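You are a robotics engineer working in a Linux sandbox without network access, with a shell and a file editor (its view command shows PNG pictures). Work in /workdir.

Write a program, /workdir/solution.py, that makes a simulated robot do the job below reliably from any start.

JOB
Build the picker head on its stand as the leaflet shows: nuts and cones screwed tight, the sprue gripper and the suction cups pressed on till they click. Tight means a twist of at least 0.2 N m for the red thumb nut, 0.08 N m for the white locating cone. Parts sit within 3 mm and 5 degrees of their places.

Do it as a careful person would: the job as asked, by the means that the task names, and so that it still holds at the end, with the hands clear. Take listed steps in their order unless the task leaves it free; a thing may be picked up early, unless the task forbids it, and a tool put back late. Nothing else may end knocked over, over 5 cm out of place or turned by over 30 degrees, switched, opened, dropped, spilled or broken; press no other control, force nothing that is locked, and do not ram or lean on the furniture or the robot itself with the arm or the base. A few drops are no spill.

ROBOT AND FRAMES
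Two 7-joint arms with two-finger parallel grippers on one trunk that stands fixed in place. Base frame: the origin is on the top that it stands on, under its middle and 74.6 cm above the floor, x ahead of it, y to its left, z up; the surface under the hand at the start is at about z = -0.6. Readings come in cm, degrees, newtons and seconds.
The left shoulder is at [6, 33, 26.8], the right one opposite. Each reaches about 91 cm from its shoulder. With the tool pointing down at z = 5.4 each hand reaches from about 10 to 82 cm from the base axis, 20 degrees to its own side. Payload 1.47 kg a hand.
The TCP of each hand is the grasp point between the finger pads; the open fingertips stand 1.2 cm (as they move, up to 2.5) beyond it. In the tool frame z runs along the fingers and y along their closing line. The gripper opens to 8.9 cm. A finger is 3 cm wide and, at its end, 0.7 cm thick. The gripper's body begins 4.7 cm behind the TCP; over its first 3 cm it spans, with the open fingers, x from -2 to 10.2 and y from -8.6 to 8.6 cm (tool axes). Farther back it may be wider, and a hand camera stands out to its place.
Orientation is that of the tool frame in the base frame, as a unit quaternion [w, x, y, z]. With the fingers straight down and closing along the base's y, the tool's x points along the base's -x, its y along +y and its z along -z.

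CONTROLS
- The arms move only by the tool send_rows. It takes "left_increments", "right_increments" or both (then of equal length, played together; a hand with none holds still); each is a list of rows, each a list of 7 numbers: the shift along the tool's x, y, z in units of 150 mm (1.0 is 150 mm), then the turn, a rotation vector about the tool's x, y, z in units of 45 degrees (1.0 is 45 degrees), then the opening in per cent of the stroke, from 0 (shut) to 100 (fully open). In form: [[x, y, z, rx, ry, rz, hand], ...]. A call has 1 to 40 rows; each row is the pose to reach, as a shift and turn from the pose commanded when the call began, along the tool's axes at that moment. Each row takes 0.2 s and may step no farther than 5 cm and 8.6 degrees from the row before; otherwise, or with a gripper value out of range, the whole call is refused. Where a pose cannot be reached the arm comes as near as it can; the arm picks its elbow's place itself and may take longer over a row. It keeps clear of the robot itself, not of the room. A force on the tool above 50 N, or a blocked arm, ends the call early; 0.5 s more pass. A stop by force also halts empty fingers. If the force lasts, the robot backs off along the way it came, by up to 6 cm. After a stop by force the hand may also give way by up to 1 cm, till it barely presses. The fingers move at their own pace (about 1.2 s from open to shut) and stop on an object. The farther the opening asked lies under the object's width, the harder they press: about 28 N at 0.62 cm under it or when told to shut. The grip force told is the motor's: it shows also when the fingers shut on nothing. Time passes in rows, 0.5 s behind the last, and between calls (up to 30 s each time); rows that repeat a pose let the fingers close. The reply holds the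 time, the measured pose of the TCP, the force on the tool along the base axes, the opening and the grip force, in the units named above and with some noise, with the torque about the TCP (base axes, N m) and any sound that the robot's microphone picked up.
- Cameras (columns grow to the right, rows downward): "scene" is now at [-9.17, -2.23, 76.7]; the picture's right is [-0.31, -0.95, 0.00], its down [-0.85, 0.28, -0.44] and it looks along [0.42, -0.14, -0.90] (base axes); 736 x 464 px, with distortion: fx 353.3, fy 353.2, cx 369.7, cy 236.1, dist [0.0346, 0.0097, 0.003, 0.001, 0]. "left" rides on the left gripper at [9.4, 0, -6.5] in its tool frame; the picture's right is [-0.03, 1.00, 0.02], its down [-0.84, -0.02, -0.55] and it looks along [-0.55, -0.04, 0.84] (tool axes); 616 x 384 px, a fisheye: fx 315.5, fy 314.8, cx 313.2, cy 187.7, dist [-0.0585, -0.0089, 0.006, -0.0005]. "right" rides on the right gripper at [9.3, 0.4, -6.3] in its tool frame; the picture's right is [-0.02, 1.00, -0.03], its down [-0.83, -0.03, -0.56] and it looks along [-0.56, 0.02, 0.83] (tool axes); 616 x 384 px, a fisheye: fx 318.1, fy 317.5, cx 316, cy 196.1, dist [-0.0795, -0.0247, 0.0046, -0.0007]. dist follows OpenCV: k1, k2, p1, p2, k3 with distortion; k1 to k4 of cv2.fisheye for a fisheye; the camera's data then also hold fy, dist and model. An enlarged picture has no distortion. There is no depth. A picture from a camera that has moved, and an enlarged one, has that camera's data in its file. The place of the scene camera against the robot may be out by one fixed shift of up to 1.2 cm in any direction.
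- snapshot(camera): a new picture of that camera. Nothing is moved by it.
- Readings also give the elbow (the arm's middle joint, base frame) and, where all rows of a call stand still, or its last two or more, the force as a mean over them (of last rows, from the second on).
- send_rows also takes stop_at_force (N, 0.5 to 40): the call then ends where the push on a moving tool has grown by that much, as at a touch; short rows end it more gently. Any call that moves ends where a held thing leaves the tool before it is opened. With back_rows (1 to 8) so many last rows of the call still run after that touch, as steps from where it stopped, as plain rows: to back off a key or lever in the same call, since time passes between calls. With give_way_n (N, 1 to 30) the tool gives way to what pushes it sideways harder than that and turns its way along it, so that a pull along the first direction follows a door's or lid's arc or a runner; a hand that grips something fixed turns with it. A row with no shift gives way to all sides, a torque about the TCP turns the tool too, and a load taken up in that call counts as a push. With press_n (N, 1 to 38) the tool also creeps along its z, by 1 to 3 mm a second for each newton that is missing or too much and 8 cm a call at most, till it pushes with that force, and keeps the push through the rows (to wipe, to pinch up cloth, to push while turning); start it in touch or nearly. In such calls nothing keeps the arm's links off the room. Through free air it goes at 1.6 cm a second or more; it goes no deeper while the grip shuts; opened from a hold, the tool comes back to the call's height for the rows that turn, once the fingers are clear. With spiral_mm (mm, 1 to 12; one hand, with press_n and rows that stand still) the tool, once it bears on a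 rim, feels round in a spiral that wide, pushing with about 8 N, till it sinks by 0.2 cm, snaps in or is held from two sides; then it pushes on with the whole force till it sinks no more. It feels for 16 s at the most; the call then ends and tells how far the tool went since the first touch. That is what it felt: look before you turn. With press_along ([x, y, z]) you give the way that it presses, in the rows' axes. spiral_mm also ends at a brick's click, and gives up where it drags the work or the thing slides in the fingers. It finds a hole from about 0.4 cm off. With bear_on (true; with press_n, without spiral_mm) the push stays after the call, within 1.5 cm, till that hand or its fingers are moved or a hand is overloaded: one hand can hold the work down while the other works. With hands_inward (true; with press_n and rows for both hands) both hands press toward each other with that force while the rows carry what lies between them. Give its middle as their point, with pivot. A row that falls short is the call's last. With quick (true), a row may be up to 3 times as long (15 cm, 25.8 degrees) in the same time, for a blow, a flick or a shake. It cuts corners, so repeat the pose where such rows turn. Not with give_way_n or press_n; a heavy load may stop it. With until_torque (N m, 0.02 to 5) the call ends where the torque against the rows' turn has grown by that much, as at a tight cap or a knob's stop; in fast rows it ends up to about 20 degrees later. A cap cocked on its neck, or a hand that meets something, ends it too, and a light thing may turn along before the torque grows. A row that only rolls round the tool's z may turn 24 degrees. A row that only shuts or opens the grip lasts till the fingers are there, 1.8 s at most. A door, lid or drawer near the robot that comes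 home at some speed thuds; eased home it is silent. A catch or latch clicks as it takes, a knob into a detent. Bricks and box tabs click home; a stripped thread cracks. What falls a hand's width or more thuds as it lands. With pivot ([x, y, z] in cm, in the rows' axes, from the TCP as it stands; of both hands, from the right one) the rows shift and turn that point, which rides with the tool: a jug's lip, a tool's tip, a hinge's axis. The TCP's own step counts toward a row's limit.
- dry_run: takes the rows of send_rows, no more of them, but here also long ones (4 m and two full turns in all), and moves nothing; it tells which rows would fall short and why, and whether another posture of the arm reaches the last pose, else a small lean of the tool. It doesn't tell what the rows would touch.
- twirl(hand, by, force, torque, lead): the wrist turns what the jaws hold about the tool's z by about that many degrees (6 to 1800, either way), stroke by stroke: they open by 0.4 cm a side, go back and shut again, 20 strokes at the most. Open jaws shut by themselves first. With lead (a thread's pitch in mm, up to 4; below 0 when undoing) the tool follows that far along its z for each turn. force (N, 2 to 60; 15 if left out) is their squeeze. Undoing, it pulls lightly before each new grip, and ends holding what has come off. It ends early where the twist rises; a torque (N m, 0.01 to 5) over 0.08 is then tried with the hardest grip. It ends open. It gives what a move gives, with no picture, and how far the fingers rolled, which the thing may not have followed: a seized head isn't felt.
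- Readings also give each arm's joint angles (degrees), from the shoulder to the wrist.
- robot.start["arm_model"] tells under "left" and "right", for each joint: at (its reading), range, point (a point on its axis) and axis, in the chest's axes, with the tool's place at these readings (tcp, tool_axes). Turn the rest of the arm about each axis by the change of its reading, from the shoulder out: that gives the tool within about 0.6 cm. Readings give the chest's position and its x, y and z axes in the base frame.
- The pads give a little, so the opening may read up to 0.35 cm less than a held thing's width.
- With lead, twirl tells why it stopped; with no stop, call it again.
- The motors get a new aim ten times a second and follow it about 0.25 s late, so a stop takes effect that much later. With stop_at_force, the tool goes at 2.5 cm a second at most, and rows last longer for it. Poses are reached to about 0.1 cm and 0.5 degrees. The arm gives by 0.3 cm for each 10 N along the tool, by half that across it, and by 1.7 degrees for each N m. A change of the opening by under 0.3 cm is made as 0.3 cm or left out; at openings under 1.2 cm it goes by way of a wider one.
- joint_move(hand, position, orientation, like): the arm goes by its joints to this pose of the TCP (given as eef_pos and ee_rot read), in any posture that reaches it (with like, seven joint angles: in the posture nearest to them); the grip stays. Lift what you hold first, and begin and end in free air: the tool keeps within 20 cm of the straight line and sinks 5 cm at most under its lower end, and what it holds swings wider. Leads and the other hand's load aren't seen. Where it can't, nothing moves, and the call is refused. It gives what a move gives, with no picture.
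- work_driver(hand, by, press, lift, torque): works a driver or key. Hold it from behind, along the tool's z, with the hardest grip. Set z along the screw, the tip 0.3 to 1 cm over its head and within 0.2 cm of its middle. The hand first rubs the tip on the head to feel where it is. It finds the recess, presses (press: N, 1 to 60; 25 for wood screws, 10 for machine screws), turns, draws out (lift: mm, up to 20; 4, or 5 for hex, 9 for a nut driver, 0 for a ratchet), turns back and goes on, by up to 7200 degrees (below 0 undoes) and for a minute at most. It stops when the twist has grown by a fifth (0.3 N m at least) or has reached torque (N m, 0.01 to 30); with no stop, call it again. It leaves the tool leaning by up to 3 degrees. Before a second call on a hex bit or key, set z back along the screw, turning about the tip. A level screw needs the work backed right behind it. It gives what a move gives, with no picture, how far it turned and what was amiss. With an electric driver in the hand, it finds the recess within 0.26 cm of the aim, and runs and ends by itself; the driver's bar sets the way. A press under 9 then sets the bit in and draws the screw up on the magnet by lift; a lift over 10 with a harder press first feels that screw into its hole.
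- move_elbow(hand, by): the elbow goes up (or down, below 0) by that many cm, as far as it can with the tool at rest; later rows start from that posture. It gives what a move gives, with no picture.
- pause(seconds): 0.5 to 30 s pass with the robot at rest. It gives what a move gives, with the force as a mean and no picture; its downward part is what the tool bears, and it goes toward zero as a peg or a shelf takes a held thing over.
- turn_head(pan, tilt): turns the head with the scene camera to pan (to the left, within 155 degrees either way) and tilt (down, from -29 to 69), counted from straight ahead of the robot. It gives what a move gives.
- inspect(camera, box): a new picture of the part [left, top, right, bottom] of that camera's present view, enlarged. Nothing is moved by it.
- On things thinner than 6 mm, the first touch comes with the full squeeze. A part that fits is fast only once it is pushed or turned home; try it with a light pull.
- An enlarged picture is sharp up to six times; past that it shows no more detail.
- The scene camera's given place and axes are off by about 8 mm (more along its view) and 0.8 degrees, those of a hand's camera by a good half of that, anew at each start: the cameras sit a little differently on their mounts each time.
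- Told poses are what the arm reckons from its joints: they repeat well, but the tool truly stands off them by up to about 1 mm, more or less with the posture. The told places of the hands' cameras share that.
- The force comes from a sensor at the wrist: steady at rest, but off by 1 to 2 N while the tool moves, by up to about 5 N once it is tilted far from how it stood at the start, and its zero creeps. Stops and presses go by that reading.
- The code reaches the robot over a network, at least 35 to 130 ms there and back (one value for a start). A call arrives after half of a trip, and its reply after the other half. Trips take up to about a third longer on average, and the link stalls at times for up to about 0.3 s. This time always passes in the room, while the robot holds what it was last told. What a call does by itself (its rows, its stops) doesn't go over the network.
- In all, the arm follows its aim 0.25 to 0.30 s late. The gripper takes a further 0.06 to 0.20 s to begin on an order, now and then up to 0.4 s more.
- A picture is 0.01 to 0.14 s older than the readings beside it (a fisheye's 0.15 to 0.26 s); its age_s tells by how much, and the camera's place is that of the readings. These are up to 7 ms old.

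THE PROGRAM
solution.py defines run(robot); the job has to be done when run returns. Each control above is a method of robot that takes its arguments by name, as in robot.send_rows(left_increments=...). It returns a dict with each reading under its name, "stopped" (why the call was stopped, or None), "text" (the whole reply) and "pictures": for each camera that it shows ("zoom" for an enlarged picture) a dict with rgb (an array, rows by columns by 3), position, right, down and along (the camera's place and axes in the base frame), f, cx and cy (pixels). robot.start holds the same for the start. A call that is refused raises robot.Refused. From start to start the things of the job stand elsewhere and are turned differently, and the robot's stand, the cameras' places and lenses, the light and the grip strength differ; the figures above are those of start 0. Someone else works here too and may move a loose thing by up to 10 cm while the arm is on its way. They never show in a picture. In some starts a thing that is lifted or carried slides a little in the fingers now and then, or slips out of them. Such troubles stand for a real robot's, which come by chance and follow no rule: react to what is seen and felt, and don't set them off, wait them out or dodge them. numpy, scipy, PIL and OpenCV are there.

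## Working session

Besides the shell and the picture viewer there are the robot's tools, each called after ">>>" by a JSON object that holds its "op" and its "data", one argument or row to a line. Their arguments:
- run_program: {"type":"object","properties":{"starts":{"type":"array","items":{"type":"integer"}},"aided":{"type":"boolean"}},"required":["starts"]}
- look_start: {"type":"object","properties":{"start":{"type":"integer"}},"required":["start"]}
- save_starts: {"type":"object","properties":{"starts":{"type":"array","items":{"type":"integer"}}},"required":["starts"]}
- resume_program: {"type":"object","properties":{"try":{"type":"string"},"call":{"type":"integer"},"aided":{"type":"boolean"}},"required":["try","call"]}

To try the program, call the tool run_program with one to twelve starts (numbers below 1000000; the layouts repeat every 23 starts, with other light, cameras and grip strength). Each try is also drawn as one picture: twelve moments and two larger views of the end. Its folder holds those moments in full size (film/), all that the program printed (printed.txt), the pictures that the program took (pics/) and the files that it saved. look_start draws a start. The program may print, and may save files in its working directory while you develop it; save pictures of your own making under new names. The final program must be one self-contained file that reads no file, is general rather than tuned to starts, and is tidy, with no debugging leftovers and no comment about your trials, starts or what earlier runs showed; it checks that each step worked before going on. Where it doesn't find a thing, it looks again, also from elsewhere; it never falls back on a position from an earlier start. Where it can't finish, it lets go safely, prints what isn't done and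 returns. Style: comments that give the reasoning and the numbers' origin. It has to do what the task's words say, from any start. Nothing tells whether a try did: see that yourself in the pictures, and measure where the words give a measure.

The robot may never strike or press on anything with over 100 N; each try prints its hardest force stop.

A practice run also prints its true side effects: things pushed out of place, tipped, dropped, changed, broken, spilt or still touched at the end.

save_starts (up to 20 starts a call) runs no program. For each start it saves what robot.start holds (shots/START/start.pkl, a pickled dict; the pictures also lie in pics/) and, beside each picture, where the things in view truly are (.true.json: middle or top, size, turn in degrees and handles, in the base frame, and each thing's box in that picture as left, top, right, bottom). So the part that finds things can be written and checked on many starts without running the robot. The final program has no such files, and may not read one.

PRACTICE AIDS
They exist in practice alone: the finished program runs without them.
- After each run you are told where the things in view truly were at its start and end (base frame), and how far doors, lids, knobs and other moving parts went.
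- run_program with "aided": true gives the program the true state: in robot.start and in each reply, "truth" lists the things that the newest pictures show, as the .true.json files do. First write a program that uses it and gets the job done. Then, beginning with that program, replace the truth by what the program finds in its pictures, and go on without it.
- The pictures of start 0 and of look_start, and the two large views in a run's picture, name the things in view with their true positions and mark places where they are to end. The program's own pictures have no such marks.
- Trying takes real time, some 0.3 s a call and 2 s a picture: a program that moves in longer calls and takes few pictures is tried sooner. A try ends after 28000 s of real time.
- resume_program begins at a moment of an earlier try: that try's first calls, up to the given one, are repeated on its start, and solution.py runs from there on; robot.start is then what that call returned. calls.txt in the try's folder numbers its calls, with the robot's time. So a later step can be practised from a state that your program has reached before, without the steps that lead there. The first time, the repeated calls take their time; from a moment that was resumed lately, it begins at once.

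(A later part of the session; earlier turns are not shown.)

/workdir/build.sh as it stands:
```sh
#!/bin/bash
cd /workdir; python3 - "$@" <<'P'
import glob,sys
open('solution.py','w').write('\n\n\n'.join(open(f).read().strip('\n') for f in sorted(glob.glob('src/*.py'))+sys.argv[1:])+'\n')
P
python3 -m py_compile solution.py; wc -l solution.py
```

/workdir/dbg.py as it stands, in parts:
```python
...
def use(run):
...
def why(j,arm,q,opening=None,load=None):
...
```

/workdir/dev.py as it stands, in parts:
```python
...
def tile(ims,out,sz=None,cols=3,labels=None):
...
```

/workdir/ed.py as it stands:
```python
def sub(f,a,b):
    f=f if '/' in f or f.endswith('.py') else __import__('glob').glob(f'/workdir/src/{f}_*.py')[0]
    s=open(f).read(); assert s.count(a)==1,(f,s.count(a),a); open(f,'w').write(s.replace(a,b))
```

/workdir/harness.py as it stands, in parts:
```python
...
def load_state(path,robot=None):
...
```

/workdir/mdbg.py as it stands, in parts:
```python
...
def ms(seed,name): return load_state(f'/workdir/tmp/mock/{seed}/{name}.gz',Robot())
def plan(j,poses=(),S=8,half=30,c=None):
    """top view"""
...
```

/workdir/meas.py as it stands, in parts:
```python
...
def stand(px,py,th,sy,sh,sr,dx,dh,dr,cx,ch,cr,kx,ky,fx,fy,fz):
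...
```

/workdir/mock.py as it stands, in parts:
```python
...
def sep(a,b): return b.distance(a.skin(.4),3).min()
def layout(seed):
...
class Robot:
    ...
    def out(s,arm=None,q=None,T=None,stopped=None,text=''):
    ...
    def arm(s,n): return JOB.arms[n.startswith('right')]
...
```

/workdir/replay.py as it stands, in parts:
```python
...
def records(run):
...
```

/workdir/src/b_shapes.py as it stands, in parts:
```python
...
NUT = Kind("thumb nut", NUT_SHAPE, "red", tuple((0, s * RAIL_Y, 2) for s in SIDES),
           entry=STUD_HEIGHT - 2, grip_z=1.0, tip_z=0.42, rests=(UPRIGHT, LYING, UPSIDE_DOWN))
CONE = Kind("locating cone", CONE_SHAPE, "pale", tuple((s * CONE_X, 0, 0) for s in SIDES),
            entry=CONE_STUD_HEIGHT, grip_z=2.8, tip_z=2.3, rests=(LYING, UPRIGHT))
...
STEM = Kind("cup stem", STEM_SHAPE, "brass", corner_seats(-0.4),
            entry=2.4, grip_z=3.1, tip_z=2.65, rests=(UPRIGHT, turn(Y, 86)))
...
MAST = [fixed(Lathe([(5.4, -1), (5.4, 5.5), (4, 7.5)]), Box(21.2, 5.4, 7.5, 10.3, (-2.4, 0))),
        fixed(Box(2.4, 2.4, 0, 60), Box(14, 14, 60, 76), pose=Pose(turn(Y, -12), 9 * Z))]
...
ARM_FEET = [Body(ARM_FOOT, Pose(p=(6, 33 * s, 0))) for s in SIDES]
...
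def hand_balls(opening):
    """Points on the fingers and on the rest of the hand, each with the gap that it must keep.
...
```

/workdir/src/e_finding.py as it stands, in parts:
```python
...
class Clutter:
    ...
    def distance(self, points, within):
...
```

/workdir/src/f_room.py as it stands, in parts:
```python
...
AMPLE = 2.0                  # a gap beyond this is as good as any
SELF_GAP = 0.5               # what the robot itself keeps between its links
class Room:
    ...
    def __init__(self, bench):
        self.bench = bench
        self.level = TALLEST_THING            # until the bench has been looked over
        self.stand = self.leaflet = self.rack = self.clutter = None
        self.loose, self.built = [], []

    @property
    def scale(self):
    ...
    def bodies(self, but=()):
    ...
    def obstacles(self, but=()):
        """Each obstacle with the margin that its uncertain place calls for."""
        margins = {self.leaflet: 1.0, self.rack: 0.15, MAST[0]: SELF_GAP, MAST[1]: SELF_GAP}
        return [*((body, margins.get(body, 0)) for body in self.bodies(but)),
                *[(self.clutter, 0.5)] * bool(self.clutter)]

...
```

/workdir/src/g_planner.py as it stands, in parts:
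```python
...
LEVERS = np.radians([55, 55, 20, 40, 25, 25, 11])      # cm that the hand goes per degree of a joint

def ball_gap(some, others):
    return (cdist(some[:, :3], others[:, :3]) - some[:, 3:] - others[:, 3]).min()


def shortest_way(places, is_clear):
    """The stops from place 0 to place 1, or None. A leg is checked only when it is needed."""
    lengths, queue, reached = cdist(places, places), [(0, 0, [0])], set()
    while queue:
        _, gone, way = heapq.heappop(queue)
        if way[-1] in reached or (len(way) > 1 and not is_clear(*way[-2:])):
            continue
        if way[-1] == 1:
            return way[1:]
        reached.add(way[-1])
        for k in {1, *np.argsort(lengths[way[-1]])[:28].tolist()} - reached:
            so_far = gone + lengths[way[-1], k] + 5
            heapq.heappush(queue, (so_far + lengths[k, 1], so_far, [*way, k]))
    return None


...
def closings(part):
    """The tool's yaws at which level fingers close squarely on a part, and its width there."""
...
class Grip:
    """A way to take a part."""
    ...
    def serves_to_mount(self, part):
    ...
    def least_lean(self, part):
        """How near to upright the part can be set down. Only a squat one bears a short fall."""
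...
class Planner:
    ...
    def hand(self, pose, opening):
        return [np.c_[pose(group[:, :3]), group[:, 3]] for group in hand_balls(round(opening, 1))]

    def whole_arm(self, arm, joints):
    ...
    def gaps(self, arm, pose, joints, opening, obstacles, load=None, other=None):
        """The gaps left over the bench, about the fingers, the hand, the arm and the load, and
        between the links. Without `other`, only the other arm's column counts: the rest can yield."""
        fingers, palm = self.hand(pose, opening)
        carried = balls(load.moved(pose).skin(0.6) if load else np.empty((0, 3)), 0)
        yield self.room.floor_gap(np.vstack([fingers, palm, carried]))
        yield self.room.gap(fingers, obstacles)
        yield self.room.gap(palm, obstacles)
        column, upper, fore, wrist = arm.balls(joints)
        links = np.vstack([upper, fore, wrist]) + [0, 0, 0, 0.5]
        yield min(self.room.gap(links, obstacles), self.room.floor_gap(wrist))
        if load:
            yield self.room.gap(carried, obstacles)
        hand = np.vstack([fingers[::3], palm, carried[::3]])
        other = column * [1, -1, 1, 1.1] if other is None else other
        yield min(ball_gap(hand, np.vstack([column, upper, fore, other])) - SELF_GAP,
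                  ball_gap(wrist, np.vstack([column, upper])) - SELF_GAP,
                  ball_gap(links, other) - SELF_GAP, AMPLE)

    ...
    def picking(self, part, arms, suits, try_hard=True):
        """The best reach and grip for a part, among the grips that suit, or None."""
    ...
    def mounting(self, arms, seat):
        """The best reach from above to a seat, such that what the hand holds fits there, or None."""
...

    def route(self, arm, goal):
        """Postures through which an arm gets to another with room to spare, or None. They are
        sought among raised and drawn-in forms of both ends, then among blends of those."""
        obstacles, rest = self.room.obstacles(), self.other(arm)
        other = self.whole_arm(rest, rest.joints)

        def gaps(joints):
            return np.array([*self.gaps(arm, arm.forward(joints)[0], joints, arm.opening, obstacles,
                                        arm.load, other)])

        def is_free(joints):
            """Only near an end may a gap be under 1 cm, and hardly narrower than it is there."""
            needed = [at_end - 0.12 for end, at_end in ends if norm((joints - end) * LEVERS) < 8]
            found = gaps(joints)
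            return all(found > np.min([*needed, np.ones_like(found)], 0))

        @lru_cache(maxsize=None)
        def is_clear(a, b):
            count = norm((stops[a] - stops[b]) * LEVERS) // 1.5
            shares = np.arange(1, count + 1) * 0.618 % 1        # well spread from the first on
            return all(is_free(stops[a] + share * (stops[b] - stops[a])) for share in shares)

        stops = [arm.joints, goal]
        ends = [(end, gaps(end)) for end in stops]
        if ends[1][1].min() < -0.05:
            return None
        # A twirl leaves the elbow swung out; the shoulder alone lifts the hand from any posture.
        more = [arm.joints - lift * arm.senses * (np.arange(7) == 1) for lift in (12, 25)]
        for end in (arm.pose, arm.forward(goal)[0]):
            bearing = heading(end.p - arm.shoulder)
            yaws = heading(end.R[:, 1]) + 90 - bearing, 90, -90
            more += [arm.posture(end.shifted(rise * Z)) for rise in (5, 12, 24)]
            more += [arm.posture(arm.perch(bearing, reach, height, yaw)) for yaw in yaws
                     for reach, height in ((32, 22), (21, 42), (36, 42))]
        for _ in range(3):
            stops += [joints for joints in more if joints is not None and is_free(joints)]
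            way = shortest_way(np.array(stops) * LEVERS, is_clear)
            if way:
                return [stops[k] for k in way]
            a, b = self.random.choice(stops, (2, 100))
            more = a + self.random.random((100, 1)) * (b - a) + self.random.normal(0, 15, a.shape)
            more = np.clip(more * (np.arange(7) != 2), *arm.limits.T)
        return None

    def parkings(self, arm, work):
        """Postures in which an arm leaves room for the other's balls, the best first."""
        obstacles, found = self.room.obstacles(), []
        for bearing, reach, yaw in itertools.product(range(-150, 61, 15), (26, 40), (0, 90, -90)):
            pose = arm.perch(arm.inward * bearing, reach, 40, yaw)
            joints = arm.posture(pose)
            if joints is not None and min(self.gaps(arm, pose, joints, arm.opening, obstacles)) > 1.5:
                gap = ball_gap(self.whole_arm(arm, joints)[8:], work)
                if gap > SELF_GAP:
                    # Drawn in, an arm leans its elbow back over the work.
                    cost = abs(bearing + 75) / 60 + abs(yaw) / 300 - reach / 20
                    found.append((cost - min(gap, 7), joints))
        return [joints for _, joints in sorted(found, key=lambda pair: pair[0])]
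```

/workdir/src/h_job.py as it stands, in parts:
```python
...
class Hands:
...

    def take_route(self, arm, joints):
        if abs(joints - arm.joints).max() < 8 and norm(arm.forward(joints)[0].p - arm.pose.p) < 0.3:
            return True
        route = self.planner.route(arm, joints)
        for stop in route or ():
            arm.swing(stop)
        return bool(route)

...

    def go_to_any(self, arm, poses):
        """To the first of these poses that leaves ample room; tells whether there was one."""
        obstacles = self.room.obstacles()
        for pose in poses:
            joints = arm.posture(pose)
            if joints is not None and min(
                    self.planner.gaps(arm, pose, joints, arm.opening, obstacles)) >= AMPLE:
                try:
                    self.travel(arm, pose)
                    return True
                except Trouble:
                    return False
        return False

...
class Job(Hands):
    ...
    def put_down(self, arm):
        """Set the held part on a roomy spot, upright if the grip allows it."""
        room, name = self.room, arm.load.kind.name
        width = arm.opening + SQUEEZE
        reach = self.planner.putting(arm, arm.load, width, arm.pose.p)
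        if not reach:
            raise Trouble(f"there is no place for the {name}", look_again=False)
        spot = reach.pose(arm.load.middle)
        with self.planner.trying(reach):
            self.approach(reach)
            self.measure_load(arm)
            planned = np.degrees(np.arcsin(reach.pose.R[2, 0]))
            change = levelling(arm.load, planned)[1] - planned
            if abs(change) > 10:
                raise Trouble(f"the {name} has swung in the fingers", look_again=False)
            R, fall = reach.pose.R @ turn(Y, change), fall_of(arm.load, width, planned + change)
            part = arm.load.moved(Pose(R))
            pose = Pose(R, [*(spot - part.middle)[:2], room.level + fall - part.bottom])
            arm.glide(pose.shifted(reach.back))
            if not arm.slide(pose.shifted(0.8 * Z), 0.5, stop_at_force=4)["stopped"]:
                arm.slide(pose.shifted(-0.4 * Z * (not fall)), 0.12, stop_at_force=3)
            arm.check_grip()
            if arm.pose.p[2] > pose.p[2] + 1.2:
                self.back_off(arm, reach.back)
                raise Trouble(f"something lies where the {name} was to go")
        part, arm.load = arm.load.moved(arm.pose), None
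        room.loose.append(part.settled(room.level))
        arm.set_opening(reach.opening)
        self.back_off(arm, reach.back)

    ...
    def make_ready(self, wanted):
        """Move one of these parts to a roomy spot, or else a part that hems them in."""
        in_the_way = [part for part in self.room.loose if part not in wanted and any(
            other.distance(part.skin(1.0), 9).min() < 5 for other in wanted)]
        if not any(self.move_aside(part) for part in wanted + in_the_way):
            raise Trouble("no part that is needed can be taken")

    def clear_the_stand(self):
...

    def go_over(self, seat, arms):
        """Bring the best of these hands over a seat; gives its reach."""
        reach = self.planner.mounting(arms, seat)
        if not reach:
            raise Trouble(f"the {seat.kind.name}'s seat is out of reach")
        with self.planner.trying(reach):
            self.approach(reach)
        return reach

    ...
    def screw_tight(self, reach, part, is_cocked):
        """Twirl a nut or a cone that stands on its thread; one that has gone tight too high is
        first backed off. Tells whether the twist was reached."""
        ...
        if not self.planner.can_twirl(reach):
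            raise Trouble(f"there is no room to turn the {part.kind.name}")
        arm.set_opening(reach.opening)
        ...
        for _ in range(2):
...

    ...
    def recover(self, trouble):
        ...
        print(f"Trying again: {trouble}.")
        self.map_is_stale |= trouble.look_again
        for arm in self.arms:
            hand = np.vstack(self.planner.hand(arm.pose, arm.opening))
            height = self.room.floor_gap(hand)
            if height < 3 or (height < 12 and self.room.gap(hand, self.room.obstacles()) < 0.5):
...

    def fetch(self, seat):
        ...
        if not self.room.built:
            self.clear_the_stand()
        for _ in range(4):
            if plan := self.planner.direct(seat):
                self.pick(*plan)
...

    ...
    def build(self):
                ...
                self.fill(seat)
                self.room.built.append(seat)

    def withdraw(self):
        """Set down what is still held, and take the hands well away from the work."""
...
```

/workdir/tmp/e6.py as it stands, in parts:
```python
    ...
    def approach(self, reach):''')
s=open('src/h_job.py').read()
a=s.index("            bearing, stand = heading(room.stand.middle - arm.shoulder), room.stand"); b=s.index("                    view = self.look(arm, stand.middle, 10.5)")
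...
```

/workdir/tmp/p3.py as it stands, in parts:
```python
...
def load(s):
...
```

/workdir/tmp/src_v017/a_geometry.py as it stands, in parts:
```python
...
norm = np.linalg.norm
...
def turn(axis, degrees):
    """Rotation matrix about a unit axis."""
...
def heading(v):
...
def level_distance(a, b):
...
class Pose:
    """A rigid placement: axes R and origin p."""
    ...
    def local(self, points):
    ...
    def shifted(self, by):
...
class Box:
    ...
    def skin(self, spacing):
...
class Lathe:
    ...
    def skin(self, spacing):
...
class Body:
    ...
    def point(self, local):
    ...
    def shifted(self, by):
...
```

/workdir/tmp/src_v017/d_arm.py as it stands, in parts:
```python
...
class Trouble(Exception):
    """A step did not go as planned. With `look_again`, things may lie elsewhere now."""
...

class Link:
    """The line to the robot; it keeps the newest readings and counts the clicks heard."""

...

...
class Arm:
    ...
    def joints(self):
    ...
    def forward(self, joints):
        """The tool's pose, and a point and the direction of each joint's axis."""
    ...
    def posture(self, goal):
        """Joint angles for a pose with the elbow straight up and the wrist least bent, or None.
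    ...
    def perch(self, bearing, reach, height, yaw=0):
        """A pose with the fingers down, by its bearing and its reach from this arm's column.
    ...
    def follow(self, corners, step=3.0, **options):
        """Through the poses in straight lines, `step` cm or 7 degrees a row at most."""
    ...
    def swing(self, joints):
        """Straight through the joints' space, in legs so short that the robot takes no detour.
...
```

```bash
cd /workdir && grep -n "TROUBLE" tmp/mock/2/log.txt | head -2; awk '/=== FILL 2/{f=1} f' tmp/mock/2/log.txt | head -40 | cut -c1-220; ls tmp/mock/2; cat > tmp/a1.py <<'E'
exec(open('/workdir/mdbg.py').read())
I=[]
for s,n in ((2,'f2'),(100,'f5'),(106,'f8')):
    j=ms(s,n); I.append(plan(j,S=5,half=50,c=(25,0))); print(s,fmt(j.room.stand),fmt(j.room.loose))
tile(I,'tmp/v.png',None,3)
E
python3 tmp/a1.py
```

```text
23:    ! approach TROUBLE there is no clear way for the right arm
110: ! approach TROUBLE there is no clear way for the right arm
=== FILL 2 nut@[29.59 11.31 7.01]/0 call 75
< direct nut@[29.59 11.31 7.01]/0 = (nut@[21.90 28.10 0.25]/0 R[21.90 28.10 2.35]y-75p0o4.1c1.2 G(285,0,0.0))
> pick nut@[21.90 28.10 0.25]/0 R[21.90 28.10 2.35]y-75p0o4.1c1.2 G(285,0,0.0)
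 . 76 cpu4 rows R 1 [30.62 -37.32 40.00] F [0, 0, 0] w 4.0631818181818184 20 ['']
 > approach R[21.90 28.10 2.35]y-75p0o4.1c1.2
  < route L = ([30 -14 0 103 0 91 -0])
  . 77 joint_move L [31.13 14.91 30.67] F [0, 0, 0] w 6.0 20 [36 -33 0 134 0 79 43] ['']
  . 78 joint_move L [40.64 13.00 40.00] F [0, 0, 0] w 6.0 20 [30 -14 0 103 0 91 -0] ['']
  < route R = None
  < route R = None
  < route R = None
  < route R = None
  < route R = None
 ! approach TROUBLE there is no clear way for the right arm
> recover there is no clear way for the right arm
< direct nut@[29.59 11.31 7.01]/0 = (nut@[21.90 28.10 0.25]/0 R[21.90 28.10 2.35]y135p0o4.1c2.4 G(135,0,0.0))
> pick nut@[21.90 28.10 0.25]/0 R[21.90 28.10 2.35]y135p0o4.1c2.4 G(135,0,0.0)
 . 79 cpu7 rows R 1 [30.62 -37.32 40.00] F [0, 0, 0] w 4.0631818181818184 20 ['']
 > approach R[21.90 28.10 2.35]y135p0o4.1c2.4
  < route R = None
  < route R = None
  < route R = None
  < route R = None
  < route R = None
 ! approach TROUBLE there is no clear way for the right arm
> recover there is no clear way for the right arm
< direct nut@[29.59 11.31 7.01]/0 = (nut@[21.90 28.10 0.25]/0 R[21.90 28.10 2.35]y165p0o4.1c3.4 G(165,0,0.0))
> pick nut@[21.90 28.10 0.25]/0 R[21.90 28.10 2.35]y165p0o4.1c3.4 G(165,0,0.0)
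 . 80 cpu8 rows R 1 [30.62 -37.32 40.00] F [0, 0, 0] w 4.0631818181818184 20 ['']
 > approach R[21.90 28.10 2.35]y165p0o4.1c3.4
  < route R = None
  < route R = None
  < route R = None
  < route R = None
  < route R = None
 ! approach TROUBLE there is no clear way for the right arm
> recover there is no clear way for the right arm
< direct nut@[29.59 11.31 7.01]/0 = (nut@[21.90 28.10 0.25]/0 R[21.90 28.10 2.35]y-45p0o4.1c4.9 G(315,0,0.0))
> pick nut@[21.90 28.10 0.25]/0 R[21.90 28.10 2.35]y-45p0o4.1c4.9 G(315,0,0.0)
 . 81 cpu8 rows R 1 [30.62 -37.32 40.00] F [0, 0, 0] w 4.0631818181818184 20 ['']
f0.gz
f1.gz
f2.gz
fits.pkl
log.txt
rec.pkl
t5.gz
t53.gz
t78.gz
t79.gz
t80.gz
t81.gz
t82.gz
t83.gz
t84.gz
2 body@[26.00 14.90 4.05]y45.0k1.057 (stem@[23.10 -29.60 1.88]/0 stem@[11.70 11.90 1.88]/0 stem@[-7.70 7.50 1.88]/0 nut@[21.90 28.10 0.25]/0 cone@[32.80 8.50 0.46]/90 nut@[30.90 24.50 0.25]/0 cone@[20.50 38.30 0.46]/90 cup@[13.40 0.80 0.68]/0 cup@[34.10 21.10 0.68]/0 cup@[18.10 24.40 0.68]/0 cup@[21.30 5.00 0.68]/0 gripper@[32.40 -22.30 0.46]/90 stem@[23.50 -14.80 1.88]/0)
100 body@[23.84 -8.26 3.68]y99.9k0.926 (cone@[49.67 -27.78 0.53]/90 gripper@[24.28 -37.49 0.53]/90 stem@[32.96 -7.71 1.78]/0 stem@[11.62 -22.40 1.78]/0 stem@[10.60 -7.68 1.78]/0 cup@[12.52 -43.90 0.73]/0 cup@[29.09 -18.49 0.73]/0 cup@[47.53 -32.69 0.73]/0 cup@[5.16 16.11 0.73]/0 stem@[31.83 9.28 1.78]/0)
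106 body@[19.01 -17.74 4.35]y89.9k0.990 (stem@[16.25 -38.72 2.33]/0 stem@[-3.45 -54.86 2.33]/0 stem@[20.26 -47.62 2.33]/0 cup@[16.46 -30.94 1.20]/0 cup@[35.96 -43.34 1.20]/0 cup@[7.16 15.59 1.20]/0 cup@[29.61 -15.77 1.20]/0)
```

View /workdir/tmp/v.png

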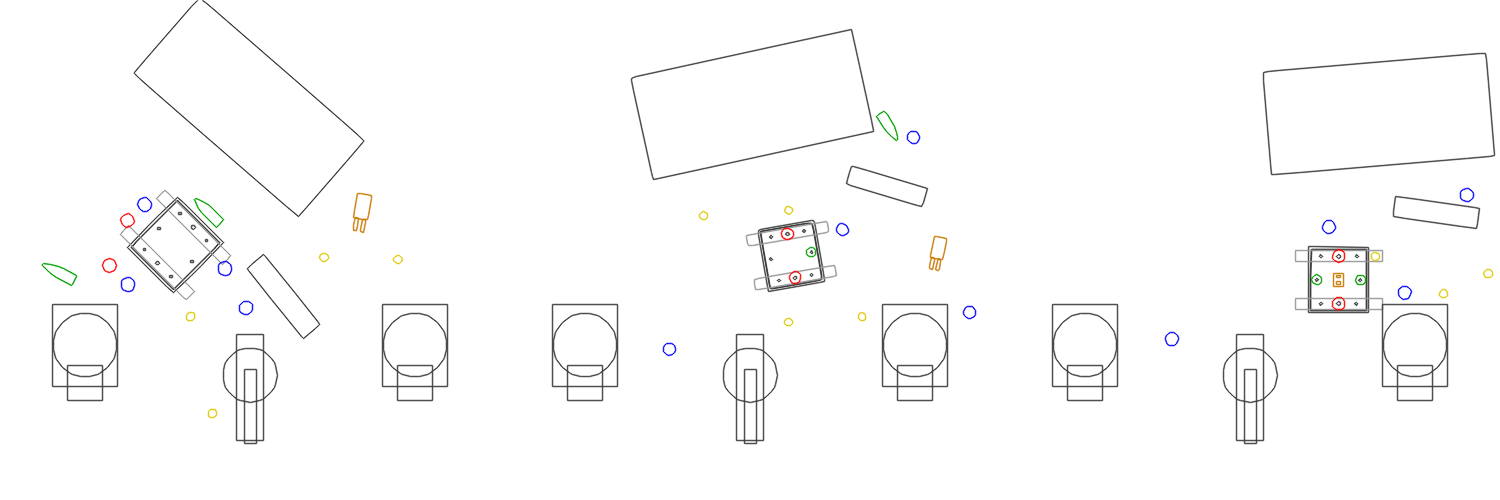

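```bash
cd /workdir && cat > tmp/a1.py <<'E'
exec(open('/workdir/mdbg.py').read())
j=ms(2,'t78'); pl=j.planner; L,R=j.arms; reach=j.args[0]; print(fmt(reach))
post=[R.posture(p) for p in (reach.hover,reach.pose)]; work=np.vstack([pl.whole_arm(R,q) for q in post]); print(post)
obs=j.room.obstacles()
for b in range(-165,61,15):
    row=[]
    for r in (26,40):
        pose=L.perch(L.inward*b,r,40,0); q=L.posture(pose)
        row+=[None if q is None else (round(min(pl.gaps(L,pose,q,6,obs)),1), round(ball_gap(pl.whole_arm(L,q)[8:],work),1))]
    print(b,row)
print(why(j,R,post[0]))
for p in j.room.loose:
    if p.kind is NUT:
        for a in j.arms: print(fmt(p),a.name,fmt(pl.picking(p,[a],lambda g:g.serves_to_mount(p))),fmt(pl.mounting([a],j.room.seat(NUT,NUT.seats[0]))))
j=ms(106,'f8'); pl=j.planner
seat=j.room.seat(STEM,STEM.seats[1]); print(fmt(seat))
for a in j.arms:
    for yaw in range(0,360,30):
        pose=Grip(yaw).pose(seat); out=[]
        for up in (0,9.4):
            q=a.posture(pose.shifted(up*Z)); out.append(None if q is None else why(j,a,q,2.3))
        print(a.name,yaw,out)
E
python3 tmp/a1.py | cut -c1-260
```

```text
R[21.90 28.10 2.35]y-75p0o4.1c1.2
[array([ 75.41,  39.15,   0.  ,  83.85,   0.  ,  56.99, -29.59]), array([ 75.41,  45.43,   0.  ,  85.49,   0.  ,  49.09, -29.59])]
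-165 [(np.float64(2.0), np.float64(-1.5)), (2.0, np.float64(4.3))]
-150 [(2.0, np.float64(-1.4)), (2.0, np.float64(3.9))]
-135 [(2.0, np.float64(-3.0)), (2.0, np.float64(3.0))]
-120 [(2.0, np.float64(-3.7)), (2.0, np.float64(1.2))]
-105 [(2.0, np.float64(-3.5)), (2.0, np.float64(-0.2))]
-90 [(2.0, np.float64(-4.7)), (2.0, np.float64(-1.0))]
-75 [(2.0, np.float64(-4.5)), (2.0, np.float64(-1.5))]
-60 [(2.0, np.float64(-2.9)), (2.0, np.float64(-2.5))]
-45 [(2.0, np.float64(-2.3)), (2.0, np.float64(-2.3))]
-30 [(2.0, np.float64(-2.0)), (2.0, np.float64(-2.0))]
-15 [(2.0, np.float64(-0.7)), (2.0, np.float64(-0.7))]
0 [(2.0, np.float64(1.1)), (2.0, np.float64(1.1))]
15 [(2.0, np.float64(2.5)), (2.0, np.float64(3.2))]
30 [(np.float64(2.0), np.float64(1.6)), (np.float64(2.0), np.float64(4.9))]
45 [(np.float64(2.0), np.float64(-3.1)), (np.float64(2.0), np.float64(1.8))]
60 [(np.float64(2.0), np.float64(-4.0)), (np.float64(2.0), np.float64(-4.8))]
[]
nut@[21.90 28.10 0.25]/0 left None L[29.59 11.31 9.12]y45p0o3.7c3.8
nut@[21.90 28.10 0.25]/0 right (R[21.90 28.10 2.35]y-75p0o4.1c1.2 G(285,0,0.0)) R[29.59 11.31 9.12]y-45p0o3.7c3.5
nut@[30.90 24.50 0.25]/0 left None L[29.59 11.31 9.12]y45p0o3.7c3.8
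nut@[30.90 24.50 0.25]/0 right None R[29.59 11.31 9.12]y-45p0o3.7c3.5
stem@[14.24 -25.05 6.28]/0
left 0 [['fing-rail@[14.26 -17.73 5.34]/0:0.1', 'palm-other:-1.9'], ['palm-other:-4.7']]
left 30 [['fing-rail@[14.26 -17.73 5.34]/0:0.1', 'palm-other:-4.2'], ['palm-other:-5.3']]
left 60 [['fing-rail@[14.26 -17.73 5.34]/0:0.1', 'palm-other:-4.2'], ['palm-other:-5.2']]
left 90 [['fing-rail@[14.26 -17.73 5.34]/0:0.1', 'palm-cone@[19.00 -22.09 7.62]/0:1.4', 'palm-other:-0.6'], ['palm-other:-1.3']]
left 120 [['fing-rail@[14.26 -17.73 5.34]/0:0.1', 'palm-cone@[19.00 -22.09 7.62]/0:0.6', 'palm-other:-0.2'], ['palm-other:-0.9']]
left 150 [['fing-rail@[14.26 -17.73 5.34]/0:0.1', 'palm-cone@[19.00 -22.09 7.62]/0:1.3', 'palm-other:-0.3'], ['palm-other:-1.0']]
left 180 [['fing-rail@[14.26 -17.73 5.34]/0:0.1', 'palm-other:-0.3'], ['palm-other:-0.6']]
left 210 [['fing-rail@[14.26 -17.73 5.34]/0:0.1', 'palm-other:-0.2'], ['palm-other:-0.6']]
left 240 [['fing-rail@[14.26 -17.73 5.34]/0:0.1', 'palm-other:-0.2'], ['palm-other:-0.7']]
left 270 [None, None]
left 300 [['fing-rail@[14.26 -17.73 5.34]/0:0.1', 'palm-cone@[19.00 -22.09 7.62]/0:0.6', 'palm-other:-0.2'], ['palm-other:-0.9']]
left 330 [['fing-rail@[14.26 -17.73 5.34]/0:0.1', 'palm-cone@[19.00 -22.09 7.62]/0:1.3', 'palm-other:-0.4'], ['palm-other:-1.1']]
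right 0 [None, ['palm-other:-1.1', 'palm-col:-0.5', 'palm-up:-3.1', 'wrist-other:-1.4']]
right 30 [None, ['palm-other:-0.9', 'palm-col:-4.2', 'palm-up:-5.2', 'wrist-other:-1.4']]
right 60 [None, ['palm-other:-1.0', 'palm-col:-4.2', 'palm-up:-5.3', 'wrist-other:-1.4']]
right 90 [None, ['palm-other:-1.0', 'palm-col:-0.6', 'palm-up:-0.8', 'wrist-other:-1.4']]
right 120 [None, ['palm-other:-1.2', 'palm-col:-0.2', 'palm-up:-0.4', 'wrist-other:-1.4']]
right 150 [None, ['palm-other:-1.1', 'palm-col:-0.1', 'palm-up:-0.5', 'wrist-other:-1.4']]
right 180 [None, ['palm-other:-2.3', 'palm-col:-0.3', 'palm-up:-0.8', 'wrist-other:-1.4']]
right 210 [None, ['palm-other:-1.1', 'palm-col:-0.2', 'palm-up:-0.4', 'wrist-other:-1.4']]
right 240 [None, ['palm-other:-1.1', 'palm-col:-0.2', 'palm-up:-0.4', 'wrist-other:-1.4']]
right 270 [None, ['palm-other:-1.0', 'palm-col:-0.4', 'palm-up:-0.7', 'wrist-other:-1.4']]
right 300 [None, ['palm-other:-1.3', 'palm-col:-0.2', 'palm-up:-0.4', 'wrist-other:-1.4']]
right 330 [None, ['palm-other:-1.0', 'palm-col:-0.1', 'palm-up:-0.5', 'wrist-other:-1.4']]
```

```bash
cd /workdir && ls shots | tr '\n' ' '; cat > tmp/a1.py <<'E'
exec(open('/workdir/mdbg.py').read())
for s in range(12):
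    T={}
    for f in glob.glob(f'/workdir/shots/{s}/pics/*.true.json'):
        d=json.load(open(f)); d=d if isinstance(d,list) else d.get('things',d)
        for t in d: T[t['name']+str(np.round(t.get('centre',t.get('top',0))))]=t
    S=[t for t in T.values() if 'stand' in t['name']]
    if not S: print(s,'no stand'); continue
    t=S[0]; c=np.array(t.get('centre',t.get('top'))); k=t['size'][0]/12.2 if t['size'][0]<t['size'][1] else t['size'][1]/12.2
    P=Pose(turn(Z,t['yaw']),c); seats=P(k*np.array(STEM.seats))
    print(s,fmt(c),t['yaw'],t['size'],'seat-col',[round(level_distance(seats,f.pose.p).min(),1) for f in ARM_FEET],'mast',round(level_distance(seats,np.array([8.,0,0])).min(),1))
j=ms(100,'t291') if os.path.exists('tmp/mock/100/t291.gz') else ms(100,'f5'); pl=j.planner
p=[p for p in j.room.loose if p.kind is CONE][0]; print(fmt(j.room.loose),closings(p))
for yaw,w in closings(p):
    for pitch in (0,-27,27,52):
        g=Grip(yaw,pitch); a=j.arms[1]; q=a.posture(g.pose(p)); print(round(yaw),pitch,round(w,1),g.least_lean(p),None if q is None else [x for x in why(j,a,q,w+.6) if 'cone' not in x and 'floor' not in x])
E
python3 tmp/a1.py | cut -c1-260
```

```text
0 1 10 11 2 23 24 25 26 27 28 29 3 30 31 32 33 34 4 48 49 5 52 56 6 7 71 72 75 8 9 94 0 no stand
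1 no stand
2 no stand
3 no stand
4 no stand
5 no stand
6 no stand
7 no stand
8 no stand
9 no stand
10 no stand
11 no stand
(cone@[49.67 -27.78 0.53]/90 gripper@[24.28 -37.49 0.53]/90 stem@[32.96 -7.71 1.78]/0 stem@[11.62 -22.40 1.78]/0 stem@[10.60 -7.68 1.78]/0 cup@[12.52 -43.90 0.73]/0 cup@[29.09 -18.49 0.73]/0 cup@[5.16 16.11 0.73]/0 stem@[31.83 9.28 1.78]/0 cup@[28.19 18.65 0.7
32 0 1.9 90 ['fing-body@[54.09 -0.46 -0.40]y-77.7k1.034:-0.7', 'palm-body@[54.09 -0.46 -0.40]y-77.7k1.034:-2.1', 'wrist-body@[54.09 -0.46 -0.40]y-77.7k1.034:1.0']
32 -27 1.9 0 ['fing-body@[54.09 -0.46 -0.40]y-77.7k1.034:-0.8', 'palm-body@[37.73 -27.37 -0.40]y-106.7k0.926:0.1', 'palm-body@[54.09 -0.46 -0.40]y-77.7k1.034:-0.0']
32 27 1.9 90 ['fing-body@[54.09 -0.46 -0.40]y-77.7k1.034:-1.0', 'palm-body@[54.09 -0.46 -0.40]y-77.7k1.034:-5.2', 'wrist-body@[54.09 -0.46 -0.40]y-77.7k1.034:-5.5']
32 52 1.9 90 ['fing-body@[54.09 -0.46 -0.40]y-77.7k1.034:-1.3', 'palm-body@[54.09 -0.46 -0.40]y-77.7k1.034:-7.7', 'fore-body@[54.09 -0.46 -0.40]y-77.7k1.034:-2.2', 'wrist-body@[54.09 -0.46 -0.40]y-77.7k1.034:-6.9', 'wrist-wall:-1.3']
212 0 1.9 90 ['fing-body@[54.09 -0.46 -0.40]y-77.7k1.034:-0.7', 'palm-body@[54.09 -0.46 -0.40]y-77.7k1.034:-3.6', 'wrist-body@[54.09 -0.46 -0.40]y-77.7k1.034:1.0']
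212 -27 1.9 90 ['fing-body@[54.09 -0.46 -0.40]y-77.7k1.034:-1.0', 'palm-body@[54.09 -0.46 -0.40]y-77.7k1.034:-5.4', 'wrist-body@[54.09 -0.46 -0.40]y-77.7k1.034:-5.5']
212 27 1.9 90 ['fing-body@[54.09 -0.46 -0.40]y-77.7k1.034:-0.8', 'palm-body@[54.09 -0.46 -0.40]y-77.7k1.034:-2.2']
212 52 1.9 90 ['fing-body@[54.09 -0.46 -0.40]y-77.7k1.034:-0.7', 'palm-body@[37.73 -27.37 -0.40]y-106.7k0.926:1.0', 'palm-body@[54.09 -0.46 -0.40]y-77.7k1.034:1.0']
-238 0 6.1 90 ['fing-body@[54.09 -0.46 -0.40]y-77.7k1.034:-0.7', 'palm-body@[54.09 -0.46 -0.40]y-77.7k1.034:-2.2', 'wrist-body@[54.09 -0.46 -0.40]y-77.7k1.034:1.2']
-238 -27 6.1 90 ['fing-body@[54.09 -0.46 -0.40]y-77.7k1.034:-1.3', 'palm-body@[54.09 -0.46 -0.40]y-77.7k1.034:-0.3']
-238 27 6.1 90 ['fing-body@[54.09 -0.46 -0.40]y-77.7k1.034:-1.5', 'palm-body@[54.09 -0.46 -0.40]y-77.7k1.034:-4.7']
-238 52 6.1 90 ['fing-body@[54.09 -0.46 -0.40]y-77.7k1.034:-2.2', 'palm-body@[37.73 -27.37 -0.40]y-106.7k0.926:0.3', 'palm-body@[54.09 -0.46 -0.40]y-77.7k1.034:-5.7']
-58 0 6.1 90 ['fing-body@[54.09 -0.46 -0.40]y-77.7k1.034:-0.7', 'palm-body@[54.09 -0.46 -0.40]y-77.7k1.034:-2.5', 'wrist-body@[54.09 -0.46 -0.40]y-77.7k1.034:1.2']
-58 -27 6.1 90 ['fing-body@[54.09 -0.46 -0.40]y-77.7k1.034:-1.5', 'palm-body@[37.73 -27.37 -0.40]y-106.7k0.926:1.1', 'palm-body@[54.09 -0.46 -0.40]y-77.7k1.034:-4.7']
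-58 27 6.1 90 ['fing-body@[54.09 -0.46 -0.40]y-77.7k1.034:-1.3', 'palm-body@[54.09 -0.46 -0.40]y-77.7k1.034:-0.4']
-58 52 6.1 90 ['fing-body@[54.09 -0.46 -0.40]y-77.7k1.034:-1.1', 'palm-body@[54.09 -0.46 -0.40]y-77.7k1.034:1.1']
```

```bash
cd /workdir && cat > tmp/a1.py <<'E'
exec(open('/workdir/mdbg.py').read())
for s in range(12):
    r=layout(s) if s in(2,4,10,11) else load_state(f'/workdir/runs/017_start{s}/f0.gz').room
    seats=r.stand.point(STEM.seats)
    print(s,fmt(r.stand),'bench yaw',round(heading(r.bench.pose.R[:,0])),'stand in bench',fmt((r.bench.shape.half-r.bench.pose.local(r.stand.pose.p)*[1,-1,0])[:2]),'seat-col',[float(round(level_distance(seats,f.pose.p).min(),1)) for f in ARM_FEET],'leaflet gap',round(min(sep(p,r.leaflet) if 0 else r.leaflet.distance(p.skin(.5),30).min() for p in r.loose),1), 'far',round(max(min(level_distance(p.middle,f.pose.p) for f in ARM_FEET) for p in r.loose)),'near',round(min(min(level_distance(p.middle,f.pose.p) for f in ARM_FEET) for p in r.loose)))
E
python3 tmp/a1.py | cut -c1-260
```

```text
0 body@[27.79 -18.80 3.78]y87.5k1.005 bench yaw -2 stand in bench [47.70 70.41] seat-col [18.1, 47.4] leaflet gap 3.2 far 46 near 17
1 body@[28.04 -14.04 3.95]y93.7k1.042 bench yaw 4 stand in bench [45.02 67.01] seat-col [20.7, 43.0] leaflet gap 3.2 far 48 near 12
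2 body@[26.00 14.90 4.05]y45.0k1.057 bench yaw -45 stand in bench [48.01 71.35] seat-col [42.8, 22.8] leaflet gap 6.1 far 42 near 15
3 body@[26.27 -18.85 3.37]y87.1k0.961 bench yaw -3 stand in bench [45.39 70.43] seat-col [16.9, 47.3] leaflet gap 3.4 far 51 near 15
4 body@[19.89 -16.23 4.08]y85.0k0.926 bench yaw -5 stand in bench [47.78 70.93] seat-col [13.6, 43.2] leaflet gap 4.2 far 49 near 10
5 body@[26.86 -18.26 4.15]y90.4k1.069 bench yaw 0 stand in bench [43.14 67.74] seat-col [17.2, 46.1] leaflet gap 8.0 far 46 near 12
6 body@[23.19 -7.17 3.81]y95.8k0.965 bench yaw 7 stand in bench [47.24 72.25] seat-col [22.6, 35.6] leaflet gap 2.7 far 46 near 11
7 body@[28.11 -25.51 3.75]y94.4k1.009 bench yaw 4 stand in bench [46.94 70.61] seat-col [17.9, 54.1] leaflet gap 4.8 far 47 near 16
8 body@[23.67 -20.94 4.30]y85.5k1.044 bench yaw -4 stand in bench [48.15 71.64] seat-col [13.0, 47.7] leaflet gap 4.5 far 40 near 11
9 body@[24.12 -20.75 3.91]y88.7k1.023 bench yaw -1 stand in bench [47.47 71.25] seat-col [13.9, 48.0] leaflet gap 3.4 far 43 near 10
10 body@[23.13 -10.80 4.10]y95.8k1.000 bench yaw 6 stand in bench [45.86 66.84] seat-col [19.4, 38.7] leaflet gap 2.2 far 42 near 10
11 body@[27.57 -18.06 3.48]y93.0k0.972 bench yaw 3 stand in bench [42.54 66.76] seat-col [18.8, 47.1] leaflet gap 9.0 far 44 near 12
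```

```bash
cd /workdir && cat > tmp/a1.py <<'E'
exec(open('/workdir/dbg.py').read()); use('017_start0')
for run in sorted(glob.glob('/workdir/runs/01[678]_*')):
    S={}
    for c,a,r in records(run):
        if isinstance(r,str): continue
        for t in r.get('truth') or []:
            if t['name'].split()[-1] not in('rail','nut','cone','gripper','stem','cup'): S.setdefault(t['name'],set()).add((tuple(t.get('centre',t.get('top',()))),t.get('yaw')))
    print(run[14:],{k:(len(v) if len(v)!=2 else v) for k,v in S.items()})
E
python3 tmp/a1.py | cut -c1-300
```

```text
016_start0 {'leaflet': 1, 'safety goggles': 1, 'stem rack': 1, 'orange paper sensor': 1, 'two-way radio': 1, 'pen pot': 1}
016_start2 {'leaflet': 1, 'stem rack': 1, 'two-way radio': 1}
016_start4 {'leaflet': 1, 'safety goggles': 1, 'stem rack': 1, 'two-way radio': 1, 'orange paper sensor': 1}
016_start6 {'leaflet': 1, 'stem rack': 1, 'safety goggles': 1}
017_start0 {'leaflet': 1, 'safety goggles': 1, 'stem rack': 1, 'pen pot': 1, 'orange paper sensor': 1, 'two-way radio': 1}
017_start1 {'leaflet': 1, 'stem rack': 1, 'safety goggles': 1, 'orange paper sensor': 1}
017_start3 {'stem rack': 1, 'leaflet': 1, 'safety goggles': 1, 'orange paper sensor': 1, 'two-way radio': 1, 'pen pot': 1}
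017_start5 {'leaflet': 1, 'safety goggles': 1, 'stem rack': 1, 'pen pot': 1, 'orange paper sensor': 1}
017_start6 {'leaflet': 1, 'stem rack': 1, 'safety goggles': 1, 'two-way radio': 1}
017_start7 {'leaflet': 1, 'safety goggles': 1, 'orange paper sensor': 1, 'pen pot': 1}
017_start8 {'leaflet': 1, 'safety goggles': 1, 'stem rack': 1, 'two-way radio': 1, 'pen pot': 1, 'orange paper sensor': 1}
017_start9 {'leaflet': 1, 'safety goggles': 1, 'stem rack': 1, 'orange paper sensor': 1, 'pen pot': 1, 'two-way radio': 1}
018_start0 {'leaflet': 1, 'safety goggles': 1, 'stem rack': 1, 'pen pot': 1, 'orange paper sensor': 1}
018_start1 {'leaflet': 1, 'stem rack': 1, 'safety goggles': 1, 'orange paper sensor': 1}
018_start10 {'stem rack': 1, 'leaflet': 1, 'safety goggles': 1}
018_start3 {'stem rack': 1, 'leaflet': 1, 'orange paper sensor': 1, 'safety goggles': 1, 'two-way radio': 1, 'pen pot': 1}
018_start5 {'leaflet': 1, 'safety goggles': 1, 'stem rack': 1, 'orange paper sensor': 1}
018_start7 {'leaflet': 1, 'safety goggles': 1, 'orange paper sensor': 1}
```

```bash
cd /workdir && cp -r src tmp/src_v018 && cat > tmp/e1.py <<'E'
from ed import sub
# --- caution
sub('d','''class Link:''','''class NoRoom(Trouble):
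    """No plan keeps the margins."""


class Link:''')
sub('f','''        self.loose, self.built = [], []
''','''        self.loose, self.built = [], []
        self.caution = 1.0                    # the share of the usual margins that is kept
''')
sub('f','''        return [*((body, margins.get(body, 0)) for body in self.bodies(but)),
                *[(self.clutter, 0.5)] * bool(self.clutter)]''','''        return [(body, self.caution * margins.get(body, 0))
                for body in (*self.bodies(but), self.clutter) if body]''')
sub('f','''{self.leaflet: 1.0, self.rack: 0.15, MAST[0]: SELF_GAP, MAST[1]: SELF_GAP}''','''{self.leaflet: 1.0, self.clutter: 0.5, self.rack: 0.15,
                   MAST[0]: SELF_GAP, MAST[1]: SELF_GAP}''')
sub('g','''        return [np.c_[pose(group[:, :3]), group[:, 3]] for group in hand_balls(round(opening, 1))]
''','''        return [np.c_[pose(group[:, :3]), share * group[:, 3]]
                for group, share in zip(hand_balls(round(opening, 1)), (1, self.room.caution))]
''')
sub('g','''        links = np.vstack([upper, fore, wrist]) + [0, 0, 0, 0.5]
''','''        margin = self.room.caution * SELF_GAP
        links = np.vstack([upper, fore, wrist]) + [0, 0, 0, margin]
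''')
sub('g','''        other = column * [1, -1, 1, 1.1] if other is None else other
        yield min(ball_gap(hand, np.vstack([column, upper, fore, other])) - SELF_GAP,
                  ball_gap(wrist, np.vstack([column, upper])) - SELF_GAP,
                  ball_gap(links, other) - SELF_GAP, AMPLE)''','''        other = column * [1, -1, 1, 1] + [0, 0, 0, margin] if other is None else other
        yield min(ball_gap(hand, np.vstack([column, upper, fore, other])) - margin,
                  ball_gap(wrist, np.vstack([column, upper])) - margin,
                  ball_gap(links, other) - margin, AMPLE)''')
# --- low routes, other arm's posture
sub('g','''def shortest_way(places, is_clear):
    """The stops from place 0 to place 1, or None. A leg is checked only when it is needed."""''','''def shortest_way(places, tolls, is_clear):
    """The stops from place 0 to place 1, or None. A leg is checked only when it is needed."""''')
sub('g','lengths[way[-1], k] + 5','lengths[way[-1], k] + tolls[k]')
sub('g','''    def route(self, arm, goal):
        """Postures through which an arm gets to another with room to spare, or None. They are
        sought among raised and drawn-in forms of both ends, then among blends of those."""
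        obstacles, rest = self.room.obstacles(), self.other(arm)
        other = self.whole_arm(rest, rest.joints)
''','''    def route(self, arm, goal, other_joints):
        """Postures through which an arm gets to another with room to spare, or None. They are
        sought among raised and drawn-in forms of both ends, then among blends of those."""
        obstacles, other = self.room.obstacles(), self.whole_arm(self.other(arm), other_joints)

        def toll(joints):
            """A load is carried low: should it slip, it then bounces less far."""
            return 5 + 4 * bool(arm.load) * max(arm.forward(joints)[0].p[2] - 15, 0)
''')
sub('g','''        stops = [arm.joints, goal]
        ends =''','''        if abs(goal - arm.joints).max() < 8 and norm(arm.forward(goal)[0].p - arm.pose.p) < 0.3:
            return []
        stops = [arm.joints, goal]
        ends =''')
sub('g','for reach, height in ((32, 22), (21, 42), (36, 42))]','for reach, height in ((30, 15), (32, 22), (21, 42), (36, 42))]')
sub('g','shortest_way(np.array(stops) * LEVERS, is_clear)','shortest_way(np.array(stops) * LEVERS, list(map(toll, stops)), is_clear)')
sub('g','''        """Postures in which an arm leaves room for the other's balls, the best first."""''','''        """Postures in which an arm leaves room for the other's balls: the best, and then
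        others that point clearly elsewhere."""''')
sub('g','''        return [joints for _, joints in sorted(found, key=lambda pair: pair[0])]''','''        while found:
            best = min(found, key=lambda pair: pair[0])[1]
            yield best
            found = [(cost, joints) for cost, joints in found if abs(joints[0] - best[0]) > 50]''')
sub('g','range(-150, 61, 15)','range(-165, 61, 15)')
s=open('src/h_job.py').read()
a=s.index('    def take_route'); b=s.index('    def go_to_any')
s=s[:a]+'''    def take_route(self, arm, joints, parking=None):
        """To a posture, after the other arm has gone to its `parking`, if that is given. Nothing
        moves unless both have a way. Tells whether they had."""
        other = self.planner.other(arm)
        route = self.planner.route(arm, joints, other.joints if parking is None else parking)
        if route is None or not (parking is None or self.take_route(other, parking)):
            return False
        for stop in route:
            arm.swing(stop)
        return True

    def travel(self, arm, pose, then=()):
        """To a pose; the other arm first makes room for it and for the poses that follow."""
        planner, other = self.planner, self.planner.other(arm)
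        postures = [arm.posture(p) for p in (pose, *then)]
        if any(joints is None for joints in postures):
            raise Trouble(f"the {arm.name} arm can't reach there", look_again=False)
        work = np.vstack([planner.whole_arm(arm, joints) for joints in postures])
        in_the_way = planner.whole_arm(other, other.joints)

        def park_and_go():
            return any(self.take_route(arm, postures[0], parking)
                       for parking in planner.parkings(other, work))

        def step_aside():
            """A hand close to the other arm's shoulder keeps that from turning."""
            return any(self.take_route(arm, joints) for joints in planner.parkings(arm, in_the_way))

        if ball_gap(in_the_way[COLUMN_BALLS:], work) > 6 and self.take_route(arm, postures[0]):
            return
        if not (park_and_go() or (step_aside() and park_and_go())):
            raise Trouble(f"there is no clear way for the {arm.name} arm", look_again=False)

'''+s[b:]
open('src/h_job.py','w').write(s)
sub('g','self.whole_arm(arm, joints)[8:]','self.whole_arm(arm, joints)[COLUMN_BALLS:]')
sub('g','''

def ball_gap''','''COLUMN_BALLS = 8             # so many of an arm's first balls stay where they are


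def ball_gap''')
sub('h','''            raise Trouble("no part that is needed can be taken")''','''            raise NoRoom("no part that is needed can be taken")''')
sub('h','''    def go_over(self, seat, arms):
        """Bring the best of these hands over a seat; gives its reach."""
        reach = self.planner.mounting(arms, seat)
        if not reach:
            raise Trouble(f"the {seat.kind.name}'s seat is out of reach")
''','''    def reach_to(self, seat, arms):
        reach = self.planner.mounting(arms, seat)
        if not reach:
            raise NoRoom(f"the {seat.kind.name}'s seat is out of reach")
        return reach

    def go_over(self, seat, arms):
        """Bring the best of these hands over a seat; gives its reach."""
        reach = self.reach_to(seat, arms)
''')
sub('h','''raise Trouble(f"there is no room to turn''','''raise NoRoom(f"there is no room to turn''')
sub('h','''raise Trouble(f"there is no place for''','''raise NoRoom(f"there is no place for''')
sub('h','''        self.map_is_stale |= trouble.look_again
''','''        self.map_is_stale |= trouble.look_again
        if isinstance(trouble, NoRoom):
            self.room.caution = max(self.room.caution - 0.45, 0.1)
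''')
sub('h','''            self.clear_the_stand()
        for _ in range(4):''','''            self.clear_the_stand()
        self.reach_to(seat, self.arms)
        for _ in range(4):''')
sub('h','''                self.room.built.append(seat)
''','''                self.room.built.append(seat)
                self.room.caution = 1.0
''')
E
PYTHONPATH=. python3 tmp/e1.py && ./build.sh && (python3 mock.py 2 100 > tmp/m1.txt 2>&1 & python3 mock.py 106 10 > tmp/m2.txt 2>&1; wait; cat tmp/m1.txt tmp/m2.txt)
```

```text
2358 solution.py
2 built 2 172s 75 1 0 {'there is no clear way for the right arm.': 8, 'too many troubles': 1}
100 built 15 123s 736 12 1 {'no part that is needed can be taken.': 1, 'the sprue gripper needs another grip.': 1}
106 built 15 88s 711 8 4 {"the cup stem's seat is out of reach.": 2, "the suction cup's seat is out of reach.": 2}
10 built 15 85s 678 7 0 
```

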